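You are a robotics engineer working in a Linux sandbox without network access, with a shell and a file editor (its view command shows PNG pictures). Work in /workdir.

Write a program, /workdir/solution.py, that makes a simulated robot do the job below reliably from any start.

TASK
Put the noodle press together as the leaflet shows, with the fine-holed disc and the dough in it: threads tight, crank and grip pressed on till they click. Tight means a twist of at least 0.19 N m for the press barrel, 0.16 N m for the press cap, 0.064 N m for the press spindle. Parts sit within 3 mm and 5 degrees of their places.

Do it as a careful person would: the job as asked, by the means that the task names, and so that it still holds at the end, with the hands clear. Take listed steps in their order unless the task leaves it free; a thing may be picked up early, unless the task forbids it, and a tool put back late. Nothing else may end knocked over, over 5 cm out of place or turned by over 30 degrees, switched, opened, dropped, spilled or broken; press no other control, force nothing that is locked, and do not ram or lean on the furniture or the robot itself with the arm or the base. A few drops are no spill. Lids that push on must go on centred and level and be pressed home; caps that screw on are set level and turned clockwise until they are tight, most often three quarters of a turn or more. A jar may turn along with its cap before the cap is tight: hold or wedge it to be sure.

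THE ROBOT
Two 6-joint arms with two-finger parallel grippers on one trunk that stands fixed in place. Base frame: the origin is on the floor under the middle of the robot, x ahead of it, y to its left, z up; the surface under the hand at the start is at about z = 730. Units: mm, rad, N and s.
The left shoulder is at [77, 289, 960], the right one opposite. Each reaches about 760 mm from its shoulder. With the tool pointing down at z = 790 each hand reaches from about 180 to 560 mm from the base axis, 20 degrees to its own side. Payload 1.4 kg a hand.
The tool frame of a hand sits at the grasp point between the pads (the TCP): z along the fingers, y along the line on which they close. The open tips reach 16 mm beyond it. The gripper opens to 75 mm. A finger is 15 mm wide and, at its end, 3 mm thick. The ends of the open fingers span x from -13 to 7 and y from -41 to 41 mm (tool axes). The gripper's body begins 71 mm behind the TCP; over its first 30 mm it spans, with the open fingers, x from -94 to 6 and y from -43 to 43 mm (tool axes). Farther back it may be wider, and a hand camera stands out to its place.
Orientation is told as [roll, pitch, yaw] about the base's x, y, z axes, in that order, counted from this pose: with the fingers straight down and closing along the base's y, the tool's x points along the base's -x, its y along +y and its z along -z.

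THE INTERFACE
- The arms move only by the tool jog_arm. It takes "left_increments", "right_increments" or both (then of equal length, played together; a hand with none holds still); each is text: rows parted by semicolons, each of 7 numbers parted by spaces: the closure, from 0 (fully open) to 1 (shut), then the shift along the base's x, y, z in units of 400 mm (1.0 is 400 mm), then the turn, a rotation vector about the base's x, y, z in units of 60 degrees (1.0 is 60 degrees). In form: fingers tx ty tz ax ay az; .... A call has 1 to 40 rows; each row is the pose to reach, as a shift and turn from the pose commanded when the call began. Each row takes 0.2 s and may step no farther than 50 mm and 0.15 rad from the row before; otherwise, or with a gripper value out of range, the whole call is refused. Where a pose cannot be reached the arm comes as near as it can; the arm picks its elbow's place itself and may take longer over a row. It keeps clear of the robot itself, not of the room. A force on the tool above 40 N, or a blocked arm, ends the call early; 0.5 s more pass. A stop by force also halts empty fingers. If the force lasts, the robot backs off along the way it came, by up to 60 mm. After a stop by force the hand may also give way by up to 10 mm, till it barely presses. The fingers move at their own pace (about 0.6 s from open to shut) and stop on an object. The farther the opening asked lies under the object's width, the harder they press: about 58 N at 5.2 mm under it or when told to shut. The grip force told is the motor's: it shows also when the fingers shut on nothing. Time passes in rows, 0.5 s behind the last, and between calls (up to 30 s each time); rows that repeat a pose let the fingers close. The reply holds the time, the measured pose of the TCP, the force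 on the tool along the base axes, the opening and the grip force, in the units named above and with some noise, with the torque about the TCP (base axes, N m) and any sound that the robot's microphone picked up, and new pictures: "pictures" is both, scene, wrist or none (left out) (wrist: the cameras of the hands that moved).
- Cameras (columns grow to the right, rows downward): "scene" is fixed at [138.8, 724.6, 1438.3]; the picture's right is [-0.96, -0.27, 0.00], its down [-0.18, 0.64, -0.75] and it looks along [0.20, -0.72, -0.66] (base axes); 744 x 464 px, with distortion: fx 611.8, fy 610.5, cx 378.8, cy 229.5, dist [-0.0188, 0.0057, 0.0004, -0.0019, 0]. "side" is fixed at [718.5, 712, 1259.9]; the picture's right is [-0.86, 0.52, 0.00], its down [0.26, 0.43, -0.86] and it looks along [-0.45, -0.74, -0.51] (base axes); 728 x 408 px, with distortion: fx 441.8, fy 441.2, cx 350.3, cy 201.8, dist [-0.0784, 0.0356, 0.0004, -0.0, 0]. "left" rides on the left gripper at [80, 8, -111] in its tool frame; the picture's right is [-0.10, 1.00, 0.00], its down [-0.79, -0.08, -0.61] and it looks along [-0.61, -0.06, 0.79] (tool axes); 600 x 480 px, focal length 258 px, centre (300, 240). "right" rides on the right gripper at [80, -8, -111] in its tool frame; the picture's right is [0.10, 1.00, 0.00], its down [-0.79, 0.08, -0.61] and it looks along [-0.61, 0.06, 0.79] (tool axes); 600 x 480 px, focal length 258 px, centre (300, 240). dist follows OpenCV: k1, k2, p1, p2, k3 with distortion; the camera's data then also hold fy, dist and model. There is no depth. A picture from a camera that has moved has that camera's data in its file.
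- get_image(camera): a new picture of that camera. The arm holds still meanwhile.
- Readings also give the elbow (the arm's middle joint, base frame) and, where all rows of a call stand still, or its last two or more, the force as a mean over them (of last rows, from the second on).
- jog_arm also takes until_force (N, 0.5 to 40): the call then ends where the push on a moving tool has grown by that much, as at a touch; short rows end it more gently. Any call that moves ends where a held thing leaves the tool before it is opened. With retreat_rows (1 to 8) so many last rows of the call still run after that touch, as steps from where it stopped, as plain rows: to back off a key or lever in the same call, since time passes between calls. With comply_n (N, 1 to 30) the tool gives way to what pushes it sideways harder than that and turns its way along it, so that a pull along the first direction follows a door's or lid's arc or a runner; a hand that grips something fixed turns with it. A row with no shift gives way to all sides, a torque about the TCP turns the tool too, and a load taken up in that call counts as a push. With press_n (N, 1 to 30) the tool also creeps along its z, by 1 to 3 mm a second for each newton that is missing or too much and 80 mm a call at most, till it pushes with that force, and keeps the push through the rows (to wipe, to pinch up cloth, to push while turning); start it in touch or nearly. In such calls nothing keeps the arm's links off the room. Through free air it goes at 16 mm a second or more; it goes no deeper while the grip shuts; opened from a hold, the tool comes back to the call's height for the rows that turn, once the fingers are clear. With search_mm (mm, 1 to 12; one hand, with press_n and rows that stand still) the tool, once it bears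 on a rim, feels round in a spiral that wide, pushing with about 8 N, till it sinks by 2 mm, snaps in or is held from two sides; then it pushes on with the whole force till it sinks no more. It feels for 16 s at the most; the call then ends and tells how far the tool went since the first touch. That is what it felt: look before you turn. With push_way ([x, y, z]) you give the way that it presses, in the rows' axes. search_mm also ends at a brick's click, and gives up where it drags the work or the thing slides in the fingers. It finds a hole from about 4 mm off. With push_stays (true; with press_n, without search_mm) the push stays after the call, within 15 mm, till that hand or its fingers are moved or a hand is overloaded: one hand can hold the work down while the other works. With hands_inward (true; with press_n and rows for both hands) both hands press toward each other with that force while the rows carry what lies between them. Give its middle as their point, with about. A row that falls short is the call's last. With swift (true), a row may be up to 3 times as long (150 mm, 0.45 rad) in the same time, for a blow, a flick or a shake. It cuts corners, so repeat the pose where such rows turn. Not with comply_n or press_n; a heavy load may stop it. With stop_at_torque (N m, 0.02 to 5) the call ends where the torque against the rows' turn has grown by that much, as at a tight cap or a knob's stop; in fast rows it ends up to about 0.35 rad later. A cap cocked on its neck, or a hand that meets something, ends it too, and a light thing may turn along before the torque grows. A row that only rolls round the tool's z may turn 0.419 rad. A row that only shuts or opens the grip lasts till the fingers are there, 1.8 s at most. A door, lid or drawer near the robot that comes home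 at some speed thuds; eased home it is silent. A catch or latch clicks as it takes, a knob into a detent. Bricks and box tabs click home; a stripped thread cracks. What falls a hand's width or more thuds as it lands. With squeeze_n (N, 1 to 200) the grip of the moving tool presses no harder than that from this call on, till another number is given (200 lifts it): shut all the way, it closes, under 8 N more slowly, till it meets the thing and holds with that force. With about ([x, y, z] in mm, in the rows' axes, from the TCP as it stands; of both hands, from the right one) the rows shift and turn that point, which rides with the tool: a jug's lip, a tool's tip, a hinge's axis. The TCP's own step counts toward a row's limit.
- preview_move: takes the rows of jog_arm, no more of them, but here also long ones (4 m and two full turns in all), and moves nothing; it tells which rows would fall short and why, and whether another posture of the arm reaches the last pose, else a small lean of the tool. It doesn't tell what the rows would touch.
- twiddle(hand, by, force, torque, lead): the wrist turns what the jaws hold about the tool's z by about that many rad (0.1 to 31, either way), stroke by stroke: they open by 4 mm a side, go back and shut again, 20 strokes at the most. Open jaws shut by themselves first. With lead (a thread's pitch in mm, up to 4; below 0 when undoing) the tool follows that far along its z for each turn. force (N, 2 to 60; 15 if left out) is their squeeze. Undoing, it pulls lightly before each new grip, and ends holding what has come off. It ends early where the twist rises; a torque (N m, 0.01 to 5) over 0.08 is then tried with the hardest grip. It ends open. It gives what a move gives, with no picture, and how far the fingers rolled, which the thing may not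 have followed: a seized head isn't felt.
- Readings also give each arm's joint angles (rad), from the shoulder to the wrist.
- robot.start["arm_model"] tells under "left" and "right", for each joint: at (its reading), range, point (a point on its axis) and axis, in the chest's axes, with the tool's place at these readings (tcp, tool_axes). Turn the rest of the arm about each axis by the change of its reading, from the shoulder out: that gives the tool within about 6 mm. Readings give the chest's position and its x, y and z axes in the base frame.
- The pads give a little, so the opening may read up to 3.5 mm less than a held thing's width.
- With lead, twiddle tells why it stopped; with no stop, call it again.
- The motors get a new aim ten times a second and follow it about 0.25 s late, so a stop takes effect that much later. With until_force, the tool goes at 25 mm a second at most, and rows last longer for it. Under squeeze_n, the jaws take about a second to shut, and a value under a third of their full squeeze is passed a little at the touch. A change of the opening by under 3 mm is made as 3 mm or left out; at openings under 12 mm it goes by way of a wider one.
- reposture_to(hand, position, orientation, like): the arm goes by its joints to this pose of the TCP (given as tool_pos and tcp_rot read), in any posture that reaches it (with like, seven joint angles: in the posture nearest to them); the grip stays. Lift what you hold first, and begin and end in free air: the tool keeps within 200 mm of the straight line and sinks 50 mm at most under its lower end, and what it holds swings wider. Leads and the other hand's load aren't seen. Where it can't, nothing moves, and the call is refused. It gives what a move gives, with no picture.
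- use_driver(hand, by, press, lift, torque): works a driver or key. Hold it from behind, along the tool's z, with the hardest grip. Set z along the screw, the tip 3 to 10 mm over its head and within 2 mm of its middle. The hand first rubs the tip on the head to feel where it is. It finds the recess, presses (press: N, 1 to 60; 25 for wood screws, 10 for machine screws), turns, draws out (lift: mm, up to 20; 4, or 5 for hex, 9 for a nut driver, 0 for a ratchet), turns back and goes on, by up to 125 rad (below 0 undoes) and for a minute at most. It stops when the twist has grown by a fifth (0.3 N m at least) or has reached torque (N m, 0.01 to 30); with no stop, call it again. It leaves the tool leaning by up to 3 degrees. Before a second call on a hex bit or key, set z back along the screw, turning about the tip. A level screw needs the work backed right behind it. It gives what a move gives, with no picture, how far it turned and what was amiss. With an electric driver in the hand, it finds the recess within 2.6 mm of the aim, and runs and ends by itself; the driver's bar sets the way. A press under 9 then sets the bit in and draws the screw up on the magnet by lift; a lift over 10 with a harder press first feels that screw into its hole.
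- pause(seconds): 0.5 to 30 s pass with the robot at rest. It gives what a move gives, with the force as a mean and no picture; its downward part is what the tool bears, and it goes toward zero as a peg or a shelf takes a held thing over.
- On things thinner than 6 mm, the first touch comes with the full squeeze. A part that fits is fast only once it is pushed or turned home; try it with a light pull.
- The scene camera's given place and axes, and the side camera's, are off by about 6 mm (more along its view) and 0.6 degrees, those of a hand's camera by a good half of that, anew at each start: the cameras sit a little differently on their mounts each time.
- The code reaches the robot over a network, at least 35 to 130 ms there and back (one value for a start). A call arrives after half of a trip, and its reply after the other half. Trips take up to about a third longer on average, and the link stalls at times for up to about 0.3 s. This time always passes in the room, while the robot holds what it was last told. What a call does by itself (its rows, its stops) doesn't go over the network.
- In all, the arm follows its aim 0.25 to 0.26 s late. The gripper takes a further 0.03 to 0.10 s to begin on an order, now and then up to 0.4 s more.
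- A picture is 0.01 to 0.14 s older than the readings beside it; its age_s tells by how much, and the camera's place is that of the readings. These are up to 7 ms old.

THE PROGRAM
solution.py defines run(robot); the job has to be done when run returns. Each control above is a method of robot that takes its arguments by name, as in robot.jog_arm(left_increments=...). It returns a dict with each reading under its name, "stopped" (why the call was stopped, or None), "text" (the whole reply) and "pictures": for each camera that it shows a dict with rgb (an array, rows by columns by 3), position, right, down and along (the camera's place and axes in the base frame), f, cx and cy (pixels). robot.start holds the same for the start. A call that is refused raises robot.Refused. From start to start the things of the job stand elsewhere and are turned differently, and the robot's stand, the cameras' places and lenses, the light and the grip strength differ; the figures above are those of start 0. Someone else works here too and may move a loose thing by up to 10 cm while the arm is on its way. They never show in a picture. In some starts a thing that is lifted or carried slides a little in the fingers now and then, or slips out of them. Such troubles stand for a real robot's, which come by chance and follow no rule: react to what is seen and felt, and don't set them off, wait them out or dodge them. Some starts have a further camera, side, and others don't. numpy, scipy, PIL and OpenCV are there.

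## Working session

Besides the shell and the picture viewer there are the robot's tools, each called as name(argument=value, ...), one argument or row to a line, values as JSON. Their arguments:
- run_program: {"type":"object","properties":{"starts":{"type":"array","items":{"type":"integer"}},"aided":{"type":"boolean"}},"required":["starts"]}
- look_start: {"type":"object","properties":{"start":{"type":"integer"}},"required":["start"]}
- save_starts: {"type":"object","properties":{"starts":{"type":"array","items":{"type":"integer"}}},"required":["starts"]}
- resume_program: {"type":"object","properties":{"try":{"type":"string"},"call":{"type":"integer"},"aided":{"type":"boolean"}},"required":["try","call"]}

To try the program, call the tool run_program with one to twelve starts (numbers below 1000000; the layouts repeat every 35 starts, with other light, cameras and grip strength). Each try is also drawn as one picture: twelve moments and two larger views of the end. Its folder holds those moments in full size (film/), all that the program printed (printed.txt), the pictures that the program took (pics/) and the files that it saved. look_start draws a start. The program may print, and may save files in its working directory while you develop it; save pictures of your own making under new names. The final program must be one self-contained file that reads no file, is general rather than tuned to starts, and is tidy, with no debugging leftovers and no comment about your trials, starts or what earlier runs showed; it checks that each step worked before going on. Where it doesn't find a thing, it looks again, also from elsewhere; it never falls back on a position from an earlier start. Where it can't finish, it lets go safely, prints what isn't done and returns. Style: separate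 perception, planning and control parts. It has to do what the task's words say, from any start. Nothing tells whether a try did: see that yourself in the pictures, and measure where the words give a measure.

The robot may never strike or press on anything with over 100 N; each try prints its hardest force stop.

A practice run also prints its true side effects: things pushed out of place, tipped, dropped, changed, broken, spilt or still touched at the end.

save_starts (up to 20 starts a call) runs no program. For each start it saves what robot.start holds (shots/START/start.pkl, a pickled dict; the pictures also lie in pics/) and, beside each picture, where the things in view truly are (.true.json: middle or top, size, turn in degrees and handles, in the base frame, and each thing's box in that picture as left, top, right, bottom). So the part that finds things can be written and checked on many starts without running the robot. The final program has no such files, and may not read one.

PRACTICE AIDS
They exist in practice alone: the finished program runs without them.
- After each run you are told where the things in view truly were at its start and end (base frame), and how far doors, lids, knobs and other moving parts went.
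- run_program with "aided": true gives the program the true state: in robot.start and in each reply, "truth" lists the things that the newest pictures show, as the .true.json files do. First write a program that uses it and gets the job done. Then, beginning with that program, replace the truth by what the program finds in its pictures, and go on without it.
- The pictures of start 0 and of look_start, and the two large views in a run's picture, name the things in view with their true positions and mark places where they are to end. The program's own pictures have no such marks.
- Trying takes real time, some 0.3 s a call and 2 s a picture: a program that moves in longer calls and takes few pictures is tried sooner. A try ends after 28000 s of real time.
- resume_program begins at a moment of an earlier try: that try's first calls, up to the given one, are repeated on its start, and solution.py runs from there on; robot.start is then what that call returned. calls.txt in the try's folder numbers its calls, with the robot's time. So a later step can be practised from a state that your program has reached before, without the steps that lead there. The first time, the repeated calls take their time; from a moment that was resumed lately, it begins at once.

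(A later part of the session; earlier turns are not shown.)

run_program(
  starts=[0,1,2,3,4,5,6,7,8,9,10,11],
  aided=true,
)

```text
start 0: the program ran to its end; ended at 99 s after 68 calls; force stops 0; side effects: none; picture: runs/016_start0/film.png
truly, at the start (base frame, mm): fine-holed disc middle [279.0, 185.0, 753.0], turned -90.0 degrees; dough roll middle [495.0, 226.0, 783.0], turned -161.0 degrees; press piston middle [384.0, 268.0, 754.0], turned 86.0 degrees; press barrel middle [290.0, 0.0, 767.0], turned 54.0 degrees; press cap middle [209.0, -92.0, 757.0], turned 25.0 degrees; press spindle middle [459.0, -360.0, 801.0], turned -90.0 degrees; press crank middle [349.0, -365.0, 764.0], turned -90.0 degrees; wooden crank grip middle [472.0, -31.0, 753.0], turned 129.0 degrees; star disc middle [279.0, 100.0, 753.0], turned -90.0 degrees; blue parts board middle [369.0, -70.0, 753.0], turned -90.0 degrees; press ring middle [409.0, -40.0, 751.0], turned -90.0 degrees; ribbon disc middle [279.0, 270.0, 753.0], turned -90.0 degrees; noodle press leaflet middle [701.0, 155.0, 863.0], turned -88.0 degrees
truly, at the end (base frame, mm): fine-holed disc middle [279.0, 185.0, 753.0], turned -90.0 degrees; dough roll middle [495.0, 226.0, 783.0], turned -161.0 degrees; press piston middle [384.0, 268.0, 754.0], turned 86.0 degrees; press barrel middle [290.0, 0.0, 767.0], turned 54.0 degrees; press cap middle [209.0, -92.0, 757.0], turned 25.0 degrees; press spindle middle [459.0, -360.0, 801.0], turned -90.0 degrees; press crank middle [349.0, -365.0, 764.0], turned -90.0 degrees; wooden crank grip middle [472.0, -31.0, 753.0], turned 129.0 degrees; stock pot lid middle [704.0, -600.0, 944.0], turned -78.0 degrees; stock pot middle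 [704.0, -600.0, 826.0], turned -78.0 degrees; ribbon disc middle [279.0, 270.0, 753.0], turned -90.0 degrees; star disc middle [279.0, 100.0, 753.0], turned -90.0 degrees
{'left': 1202, 'right': 1351} [363.91 -74.03  -0.01] [369.0, -70.0, 753.0] 87 149

start 1: the program ran to its end; ended at 97 s after 68 calls; force stops 0; side effects: none; picture: runs/016_start1/film.png
truly, at the start (base frame, mm): fine-holed disc middle [279.0, 235.0, 753.0], turned -90.0 degrees; dough roll middle [197.0, 95.0, 783.0], turned -145.0 degrees; press piston middle [399.0, 243.0, 754.0], turned -41.0 degrees; press barrel middle [515.0, -24.0, 767.0], turned 135.0 degrees; press cap middle [284.0, -328.0, 757.0], turned 1.0 degrees; press spindle middle [459.0, -310.0, 801.0], turned -90.0 degrees; press crank middle [349.0, -315.0, 764.0], turned -90.0 degrees; wooden crank grip middle [302.0, -206.0, 753.0], turned 166.0 degrees; star disc middle [279.0, 150.0, 753.0], turned -90.0 degrees; press ring middle [409.0, 10.0, 751.0], turned -90.0 degrees; blue parts board middle [369.0, -20.0, 753.0], turned -90.0 degrees; ribbon disc middle [279.0, 320.0, 753.0], turned -90.0 degrees; noodle press leaflet middle [707.0, 141.0, 863.0], turned -80.0 degrees
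truly, at the end (base frame, mm): fine-holed disc middle [279.0, 235.0, 753.0], turned -90.0 degrees; dough roll middle [197.0, 95.0, 783.0], turned -145.0 degrees; press piston middle [399.0, 243.0, 754.0], turned -41.0 degrees; press barrel middle [515.0, -24.0, 767.0], turned 135.0 degrees; press cap middle [284.0, -328.0, 757.0], turned 1.0 degrees; press spindle middle [459.0, -310.0, 801.0], turned -90.0 degrees; press crank middle [349.0, -315.0, 764.0], turned -90.0 degrees; wooden crank grip middle [302.0, -206.0, 753.0], turned 166.0 degrees; stock pot lid middle [704.0, -550.0, 944.0], turned -78.0 degrees; stock pot middle [704.0, -550.0, 826.0], turned -78.0 degrees; ribbon disc middle [279.0, 320.0, 753.0], turned -90.0 degrees; star disc middle [279.0, 150.0, 753.0], turned -90.0 degrees
{'left': 1343, 'right': 1308} [377.12 -21.12   0.  ] [369.0, -20.0, 753.0] 77 125

start 2: the program ran to its end; ended at 94 s after 66 calls; force stops 0; side effects: none; picture: runs/016_start2/film.png
truly, at the start (base frame, mm): fine-holed disc middle [379.0, 135.0, 753.0], turned -90.0 degrees; dough roll middle [682.0, 134.0, 766.0], turned -21.0 degrees; press piston middle [608.0, -34.0, 754.0], turned 61.0 degrees; press barrel middle [449.0, -332.0, 767.0], turned 73.0 degrees; press cap middle [337.0, -105.0, 757.0], turned -108.0 degrees; press spindle middle [559.0, -410.0, 801.0], turned -90.0 degrees; press crank middle [449.0, -415.0, 764.0], turned -90.0 degrees; wooden crank grip middle [464.0, -502.0, 753.0], turned -178.0 degrees; blue parts board middle [469.0, -120.0, 753.0], turned -90.0 degrees; ribbon disc middle [379.0, 220.0, 753.0], turned -90.0 degrees; press ring middle [509.0, -90.0, 751.0], turned -90.0 degrees; star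 disc middle [379.0, 50.0, 753.0], turned -90.0 degrees
truly, at the end (base frame, mm): fine-holed disc middle [379.0, 135.0, 753.0], turned -90.0 degrees; dough roll middle [682.0, 134.0, 766.0], turned -21.0 degrees; press piston middle [608.0, -34.0, 754.0], turned 61.0 degrees; press barrel middle [449.0, -332.0, 767.0], turned 73.0 degrees; press cap middle [337.0, -105.0, 757.0], turned -108.0 degrees; press spindle middle [559.0, -410.0, 801.0], turned -90.0 degrees; press crank middle [449.0, -415.0, 764.0], turned -90.0 degrees; wooden crank grip middle [464.0, -502.0, 753.0], turned -178.0 degrees; ribbon disc middle [379.0, 220.0, 753.0], turned -90.0 degrees; stock pot middle [804.0, -650.0, 826.0], turned -78.0 degrees; stock pot lid middle [804.0, -650.0, 944.0], turned -78.0 degrees; blue parts board middle [469.0, -120.0, 753.0], turned -90.0 degrees; star disc middle [379.0, 50.0, 753.0], turned -90.0 degrees
{'left': 961, 'right': 1374} [ 474.61 -115.94    0.01] [469.0, -120.0, 753.0] 79 120

start 3: the program ran to its end; ended at 104 s after 68 calls; force stops 0; side effects: none; picture: runs/016_start3/film.png
truly, at the start (base frame, mm): fine-holed disc middle [329.0, 235.0, 753.0], turned -90.0 degrees; dough roll middle [392.0, 278.0, 783.0], turned 68.0 degrees; press piston middle [231.0, 82.0, 751.0], turned -174.0 degrees; press barrel middle [595.0, 24.0, 767.0], turned 163.0 degrees; press cap middle [519.0, -172.0, 757.0], turned 108.0 degrees; press spindle middle [509.0, -310.0, 801.0], turned -90.0 degrees; press crank middle [399.0, -315.0, 764.0], turned -90.0 degrees; wooden crank grip middle [331.0, -107.0, 753.0], turned -112.0 degrees; star disc middle [329.0, 150.0, 753.0], turned -90.0 degrees; blue parts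 board middle [419.0, -20.0, 753.0], turned -90.0 degrees; press ring middle [459.0, 10.0, 751.0], turned -90.0 degrees; ribbon disc middle [329.0, 320.0, 753.0], turned -90.0 degrees
truly, at the end (base frame, mm): fine-holed disc middle [329.0, 235.0, 753.0], turned -90.0 degrees; dough roll middle [392.0, 278.0, 783.0], turned 68.0 degrees; press piston middle [231.0, 82.0, 751.0], turned -174.0 degrees; press barrel middle [595.0, 24.0, 767.0], turned 163.0 degrees; press cap middle [519.0, -172.0, 757.0], turned 108.0 degrees; press spindle middle [509.0, -310.0, 801.0], turned -90.0 degrees; press crank middle [399.0, -315.0, 764.0], turned -90.0 degrees; wooden crank grip middle [331.0, -107.0, 753.0], turned -112.0 degrees; stock pot lid middle [754.0, -550.0, 944.0], turned -78.0 degrees; stock pot middle [754.0, -550.0, 826.0], turned -78.0 degrees; ribbon disc middle [329.0, 320.0, 753.0], turned -90.0 degrees; star disc middle [329.0, 150.0, 753.0], turned -90.0 degrees
{'left': 1177, 'right': 1339} [417.19 -19.82   0.  ] [419.0, -20.0, 753.0] 86 153

start 4: the program ran to its end; ended at 105 s after 68 calls; force stops 0; side effects: none; picture: runs/016_start4/film.png
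truly, at the start (base frame, mm): fine-holed disc middle [329.0, 185.0, 753.0], turned -90.0 degrees; dough roll middle [419.0, 231.0, 783.0], turned -126.0 degrees; press piston middle [592.0, 169.0, 754.0], turned -70.0 degrees; press barrel middle [264.0, -178.0, 767.0], turned 66.0 degrees; press cap middle [273.0, -16.0, 757.0], turned -48.0 degrees; press spindle middle [509.0, -360.0, 801.0], turned -90.0 degrees; press crank middle [399.0, -365.0, 764.0], turned -90.0 degrees; wooden crank grip middle [354.0, -446.0, 753.0], turned -133.0 degrees; star disc middle [329.0, 100.0, 753.0], turned -90.0 degrees; ribbon disc middle [329.0, 270.0, 753.0], turned -90.0 degrees; blue parts board middle [419.0, -70.0, 753.0], turned -90.0 degrees; press ring middle [459.0, -40.0, 751.0], turned -90.0 degrees
truly, at the end (base frame, mm): fine-holed disc middle [329.0, 185.0, 753.0], turned -90.0 degrees; dough roll middle [419.0, 231.0, 783.0], turned -126.0 degrees; press piston middle [592.0, 169.0, 754.0], turned -70.0 degrees; press barrel middle [264.0, -178.0, 767.0], turned 66.0 degrees; press cap middle [273.0, -16.0, 757.0], turned -48.0 degrees; press spindle middle [509.0, -360.0, 801.0], turned -90.0 degrees; press crank middle [399.0, -365.0, 764.0], turned -90.0 degrees; wooden crank grip middle [354.0, -446.0, 753.0], turned -133.0 degrees; stock pot lid middle [754.0, -600.0, 944.0], turned -78.0 degrees; stock pot middle [754.0, -600.0, 826.0], turned -78.0 degrees; ribbon disc middle [329.0, 270.0, 753.0], turned -90.0 degrees; star disc middle [329.0, 100.0, 753.0], turned -90.0 degrees
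{'left': 1150, 'right': 1228} [418.15 -81.07  -0.03] [419.0, -70.0, 753.0] 85 146

start 5: the program ran to its end; ended at 123 s after 70 calls; force stops 0; side effects: none; picture: runs/016_start5/film.png
truly, at the start (base frame, mm): fine-holed disc middle [379.0, 235.0, 753.0], turned -90.0 degrees; dough roll middle [331.0, 52.0, 783.0], turned -142.0 degrees; press piston middle [472.0, 228.0, 754.0], turned -20.0 degrees; press barrel middle [291.0, -251.0, 767.0], turned 9.0 degrees; press cap middle [611.0, 23.0, 757.0], turned -90.0 degrees; press spindle middle [559.0, -310.0, 801.0], turned -90.0 degrees; press crank middle [449.0, -315.0, 764.0], turned -90.0 degrees; wooden crank grip middle [587.0, -212.0, 753.0], turned 50.0 degrees; star disc middle [379.0, 150.0, 753.0], turned -90.0 degrees; ribbon disc middle [379.0, 320.0, 753.0], turned -90.0 degrees; press ring middle [509.0, 10.0, 751.0], turned -90.0 degrees; blue parts board middle [469.0, -20.0, 753.0], turned -90.0 degrees
truly, at the end (base frame, mm): fine-holed disc middle [379.0, 235.0, 753.0], turned -90.0 degrees; dough roll middle [331.0, 52.0, 783.0], turned -142.0 degrees; press piston middle [472.0, 228.0, 754.0], turned -20.0 degrees; press barrel middle [312.0, -248.0, 767.0], turned 9.0 degrees; press cap middle [598.0, -64.0, 757.0], turned -91.0 degrees; press spindle middle [559.0, -310.0, 801.0], turned -90.0 degrees; press crank middle [449.0, -315.0, 764.0], turned -90.0 degrees; wooden crank grip middle [587.0, -212.0, 753.0], turned 50.0 degrees; stock pot lid middle [804.0, -550.0, 944.0], turned -78.0 degrees; stock pot middle [804.0, -550.0, 826.0], turned -78.0 degrees; ribbon disc middle [379.0, 320.0, 753.0], turned -90.0 degrees; star disc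 middle [379.0, 150.0, 753.0], turned -90.0 degrees
{'left': 1172, 'right': 1084} [459.39 -25.91  -0.02] [469.0, -20.0, 753.0] 88 173

start 6: the program ran to its end; ended at 94 s after 68 calls; force stops 0; side effects: none; picture: runs/016_start6/film.png
truly, at the start (base frame, mm): fine-holed disc middle [329.0, 285.0, 753.0], turned -90.0 degrees; dough roll middle [355.0, 107.0, 783.0], turned -84.0 degrees; press piston middle [563.0, 45.0, 754.0], turned -104.0 degrees; press barrel middle [337.0, -326.0, 767.0], turned 58.0 degrees; press cap middle [301.0, -26.0, 757.0], turned 152.0 degrees; press spindle middle [509.0, -260.0, 801.0], turned -90.0 degrees; press crank middle [399.0, -265.0, 764.0], turned -90.0 degrees; wooden crank grip middle [355.0, -190.0, 753.0], turned 57.0 degrees; star disc middle [329.0, 200.0, 753.0], turned -90.0 degrees; press ring middle [459.0, 60.0, 751.0], turned -90.0 degrees; blue parts board middle [419.0, 30.0, 753.0], turned -90.0 degrees; ribbon disc middle [329.0, 370.0, 753.0], turned -90.0 degrees
truly, at the end (base frame, mm): fine-holed disc middle [329.0, 285.0, 753.0], turned -90.0 degrees; dough roll middle [355.0, 107.0, 783.0], turned -84.0 degrees; press piston middle [563.0, 45.0, 754.0], turned -104.0 degrees; press barrel middle [337.0, -326.0, 767.0], turned 58.0 degrees; press cap middle [301.0, -26.0, 757.0], turned 152.0 degrees; press spindle middle [509.0, -260.0, 801.0], turned -90.0 degrees; press crank middle [399.0, -265.0, 764.0], turned -90.0 degrees; wooden crank grip middle [355.0, -190.0, 753.0], turned 57.0 degrees; stock pot lid middle [754.0, -500.0, 944.0], turned -78.0 degrees; stock pot middle [754.0, -500.0, 826.0], turned -78.0 degrees; ribbon disc middle [329.0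, 370.0, 753.0], turned -90.0 degrees; star disc middle [329.0, 200.0, 753.0], turned -90.0 degrees
{'left': 1375, 'right': 1249} [430.46  32.17   0.01] [419.0, 30.0, 753.0] 84 135

start 7: the program ran to its end; ended at 104 s after 68 calls; force stops 0; side effects: none; picture: runs/016_start7/film.png
truly, at the start (base frame, mm): fine-holed disc middle [379.0, 185.0, 753.0], turned -90.0 degrees; dough roll middle [614.0, 143.0, 783.0], turned -81.0 degrees; press piston middle [484.0, 119.0, 754.0], turned -19.0 degrees; press barrel middle [608.0, -181.0, 767.0], turned -168.0 degrees; press cap middle [382.0, -74.0, 757.0], turned -48.0 degrees; press spindle middle [559.0, -360.0, 801.0], turned -90.0 degrees; press crank middle [449.0, -365.0, 764.0], turned -90.0 degrees; wooden crank grip middle [504.0, -437.0, 753.0], turned 147.0 degrees; star disc middle [379.0, 100.0, 753.0], turned -90.0 degrees; ribbon disc middle [379.0, 270.0, 753.0], turned -90.0 degrees; blue parts board middle [469.0, -70.0, 753.0], turned -90.0 degrees; press ring middle [509.0, -40.0, 751.0], turned -90.0 degrees
truly, at the end (base frame, mm): fine-holed disc middle [379.0, 185.0, 753.0], turned -90.0 degrees; dough roll middle [614.0, 143.0, 783.0], turned -81.0 degrees; press piston middle [484.0, 119.0, 754.0], turned -19.0 degrees; press barrel middle [608.0, -181.0, 767.0], turned -168.0 degrees; press cap middle [382.0, -74.0, 757.0], turned -48.0 degrees; press spindle middle [559.0, -360.0, 801.0], turned -90.0 degrees; press crank middle [449.0, -365.0, 764.0], turned -90.0 degrees; wooden crank grip middle [504.0, -437.0, 753.0], turned 147.0 degrees; stock pot lid middle [804.0, -600.0, 944.0], turned -78.0 degrees; ribbon disc middle [379.0, 270.0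, 753.0], turned -90.0 degrees; stock pot middle [804.0, -600.0, 826.0], turned -78.0 degrees; star disc middle [379.0, 100.0, 753.0], turned -90.0 degrees
{'left': 1017, 'right': 1253} [474.37 -68.11   0.01] [469.0, -70.0, 753.0] 76 132

start 8: the program ran to its end; ended at 96 s after 68 calls; force stops 0; side effects: none; picture: runs/016_start8/film.png
truly, at the start (base frame, mm): fine-holed disc middle [329.0, 235.0, 753.0], turned -90.0 degrees; dough roll middle [244.0, 56.0, 783.0], turned 14.0 degrees; press piston middle [614.0, 135.0, 749.0], turned -43.0 degrees; press barrel middle [500.0, -176.0, 767.0], turned 119.0 degrees; press cap middle [366.0, 63.0, 757.0], turned 93.0 degrees; press spindle middle [509.0, -310.0, 801.0], turned -90.0 degrees; press crank middle [399.0, -315.0, 764.0], turned -90.0 degrees; wooden crank grip middle [550.0, -312.0, 753.0], turned -62.0 degrees; star disc middle [329.0, 150.0, 753.0], turned -90.0 degrees; ribbon disc middle [329.0, 320.0, 753.0], turned -90.0 degrees; press ring middle [459.0, 10.0, 751.0], turned -90.0 degrees; blue parts board middle [419.0, -20.0, 753.0], turned -90.0 degrees
truly, at the end (base frame, mm): fine-holed disc middle [329.0, 235.0, 753.0], turned -90.0 degrees; dough roll middle [244.0, 56.0, 783.0], turned 14.0 degrees; press piston middle [614.0, 135.0, 749.0], turned -43.0 degrees; press barrel middle [500.0, -176.0, 767.0], turned 35.0 degrees; press cap middle [366.0, 63.0, 757.0], turned 93.0 degrees; press spindle middle [509.0, -310.0, 801.0], turned -90.0 degrees; press crank middle [399.0, -315.0, 764.0], turned -90.0 degrees; wooden crank grip middle [550.0, -382.0, 753.0], turned 35.0 degrees; stock pot lid middle [754.0, -550.0, 944.0], turned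 -78.0 degrees; stock pot middle [754.0, -550.0, 826.0], turned -78.0 degrees; ribbon disc middle [329.0, 320.0, 753.0], turned -90.0 degrees; star disc middle [329.0, 150.0, 753.0], turned -90.0 degrees
{'left': 1288, 'right': 1335} [430.61 -13.45   0.02] [419.0, -20.0, 753.0] 85 136

start 9: the program ran to its end; ended at 103 s after 68 calls; force stops 0; side effects: none; picture: runs/016_start9/film.png
truly, at the start (base frame, mm): fine-holed disc middle [329.0, 135.0, 753.0], turned -90.0 degrees; dough roll middle [475.0, 155.0, 783.0], turned 60.0 degrees; press piston middle [263.0, 56.0, 754.0], turned 82.0 degrees; press barrel middle [593.0, -222.0, 767.0], turned -138.0 degrees; press cap middle [263.0, -291.0, 757.0], turned 59.0 degrees; press spindle middle [509.0, -410.0, 801.0], turned -90.0 degrees; press crank middle [399.0, -415.0, 764.0], turned -90.0 degrees; wooden crank grip middle [549.0, -145.0, 753.0], turned -63.0 degrees; star disc middle [329.0, 50.0, 753.0], turned -90.0 degrees; ribbon disc middle [329.0, 220.0, 753.0], turned -90.0 degrees; press ring middle [459.0, -90.0, 751.0], turned -90.0 degrees; blue parts board middle [419.0, -120.0, 753.0], turned -90.0 degrees
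truly, at the end (base frame, mm): fine-holed disc middle [329.0, 135.0, 753.0], turned -90.0 degrees; dough roll middle [475.0, 155.0, 783.0], turned 60.0 degrees; press piston middle [263.0, 56.0, 754.0], turned 82.0 degrees; press barrel middle [593.0, -222.0, 767.0], turned -138.0 degrees; press cap middle [263.0, -291.0, 757.0], turned 59.0 degrees; press spindle middle [509.0, -410.0, 801.0], turned -90.0 degrees; press crank middle [399.0, -415.0, 764.0], turned -90.0 degrees; wooden crank grip middle [549.0, -145.0, 753.0], turned -63.0 degrees; stock pot lid middle [754.0, -650.0, 944.0], turned -78.0 degrees; stock pot middle [754.0, -650.0, 826.0], turned -78.0 degrees; ribbon disc middle [329.0, 220.0, 753.0], turned -90.0 degrees; star disc middle [329.0, 50.0, 753.0], turned -90.0 degrees
{'left': 959, 'right': 1215} [ 409.24 -118.07   -0.  ] [419.0, -120.0, 753.0] 88 150

start 10: the program ran to its end; ended at 110 s after 67 calls; force stops 0; side effects: none; picture: runs/016_start10/film.png
truly, at the start (base frame, mm): fine-holed disc middle [429.0, 135.0, 753.0], turned -90.0 degrees; dough roll middle [541.0, 35.0, 783.0], turned 152.0 degrees; press piston middle [387.0, -31.0, 754.0], turned 102.0 degrees; press barrel middle [349.0, -187.0, 767.0], turned 91.0 degrees; press cap middle [464.0, -225.0, 757.0], turned -44.0 degrees; press spindle middle [609.0, -410.0, 801.0], turned -90.0 degrees; press crank middle [499.0, -415.0, 764.0], turned -90.0 degrees; wooden crank grip middle [350.0, -332.0, 753.0], turned -110.0 degrees; star disc middle [429.0, 50.0, 753.0], turned -90.0 degrees; ribbon disc middle [429.0, 220.0, 753.0], turned -90.0 degrees; blue parts board middle [519.0, -120.0, 753.0], turned -90.0 degrees; press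 ring middle [559.0, -90.0, 751.0], turned -90.0 degrees
truly, at the end (base frame, mm): fine-holed disc middle [429.0, 135.0, 753.0], turned -90.0 degrees; dough roll middle [541.0, 35.0, 783.0], turned 152.0 degrees; press piston middle [387.0, -31.0, 754.0], turned 102.0 degrees; press barrel middle [349.0, -187.0, 767.0], turned 91.0 degrees; press cap middle [464.0, -225.0, 757.0], turned -44.0 degrees; press spindle middle [609.0, -410.0, 801.0], turned -90.0 degrees; press crank middle [499.0, -415.0, 764.0], turned -90.0 degrees; wooden crank grip middle [350.0, -332.0, 753.0], turned -110.0 degrees; blue parts board middle [519.0, -120.0, 753.0], turned -90.0 degrees; ribbon disc middle [429.0, 220.0, 753.0], turned -90.0 degrees; press ring middle [559.0, -90.0, 751.0], turned -90.0 degrees; stock pot middle [854.0, -650.0, 826.0], turned -78.0 degrees; stock pot lid middle [854.0, -650.0, 944.0], turned -78.0 degrees; star disc middle [429.0, 50.0, 753.0], turned -90.0 degrees
{'left': 872, 'right': 1267} [ 521.18 -100.89    0.05] [519.0, -120.0, 753.0] 79 136

start 11: the program ran to its end; ended at 101 s after 68 calls; force stops 0; side effects: none; picture: runs/016_start11/film.png
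truly, at the start (base frame, mm): fine-holed disc middle [329.0, 235.0, 753.0], turned -90.0 degrees; dough roll middle [640.0, 63.0, 770.0], turned 113.0 degrees; press piston middle [569.0, 290.0, 754.0], turned -8.0 degrees; press barrel middle [310.0, 27.0, 767.0], turned 100.0 degrees; press cap middle [273.0, -290.0, 757.0], turned -137.0 degrees; press spindle middle [509.0, -310.0, 801.0], turned -90.0 degrees; press crank middle [399.0, -315.0, 764.0], turned -90.0 degrees; wooden crank grip middle [515.0, 33.0, 753.0], turned -98.0 degrees; star disc middle [329.0, 150.0, 753.0], turned -90.0 degrees; ribbon disc middle [329.0, 320.0, 753.0], turned -90.0 degrees; press ring middle [459.0, 10.0, 751.0], turned -90.0 degrees; blue parts board middle [419.0, -20.0, 753.0], turned -90.0 degrees
truly, at the end (base frame, mm): fine-holed disc middle [329.0, 235.0, 753.0], turned -90.0 degrees; dough roll middle [640.0, 63.0, 770.0], turned 113.0 degrees; press piston middle [569.0, 290.0, 754.0], turned -8.0 degrees; press barrel middle [310.0, 27.0, 767.0], turned 100.0 degrees; press cap middle [273.0, -290.0, 757.0], turned -137.0 degrees; press spindle middle [509.0, -310.0, 801.0], turned -90.0 degrees; press crank middle [399.0, -315.0, 764.0], turned -90.0 degrees; wooden crank grip middle [515.0, 33.0, 753.0], turned -98.0 degrees; stock pot lid middle [754.0, -550.0, 944.0], turned -78.0 degrees; stock pot middle [754.0, -550.0, 826.0], turned -78.0 degrees; ribbon disc middle [329.0, 320.0, 753.0], turned -90.0 degrees; star disc middle [329.0, 150.0, 753.0], turned -90.0 degrees
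{'left': 1243, 'right': 1273} [416.21  -1.48   0.05] [419.0, -20.0, 753.0] 85 142
```

```bash
nproc; uptime
```

```text
2
 12:31:57 up  2:10,  0 users,  load average: 0.11, 0.10, 0.03
```

```bash
cd /workdir && ls && ls src dev runs | head -100 && wc -l src/*.py
```

```text
__pycache__
dev
pics
runs
shots
solution.py
src
start0
dev:
an1.py
an2.py
an3.py
an4.pkl
an4.py
an5.py
an6.pkl
an6.py
an7.py
build.py
collect1.py
collect2.py
cov.py
debug.py
exp.py
fing.py
fr.py
go.sh
jr.py
kin.py
kp.py
lay.py
lib.py
m1.py
m2.py
m3.py
m4.py
mont.py
s006.pkl
t1.py
t2.py
t3.py
t4.py
t5.py
t6.py
t7.py
v
vs.py
w.py
x1.py
x2.py
x3.py
x4.py
x5.py
x6.py
x7.py
x8.py

runs:
003_start0
004_start0
004_start7
005_start0
006_start0
007_start0
008_start0
009_start0
010_start0
011_start0
012_start0
013_start0
014_start0
015_start0
016_start0
016_start1
016_start10
016_start11
016_start2
016_start3
016_start4
016_start5
016_start6
016_start7
016_start8
016_start9

src:
00_head.py
10_geometry.py
15_shapes.py
20_sight.py
25_fit.py
40_room.py
42_grasps.py
44_views.py
50_hand.py
60_mover.py
   12 src/00_head.py
  192 src/10_geometry.py
  164 src/15_shapes.py
  303 src/20_sight.py
  149 src/25_fit.py
  177 src/40_room.py
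  200 src/42_grasps.py
   40 src/44_views.py
  144 src/50_hand.py
  129 src/60_mover.py
 1510 total
```

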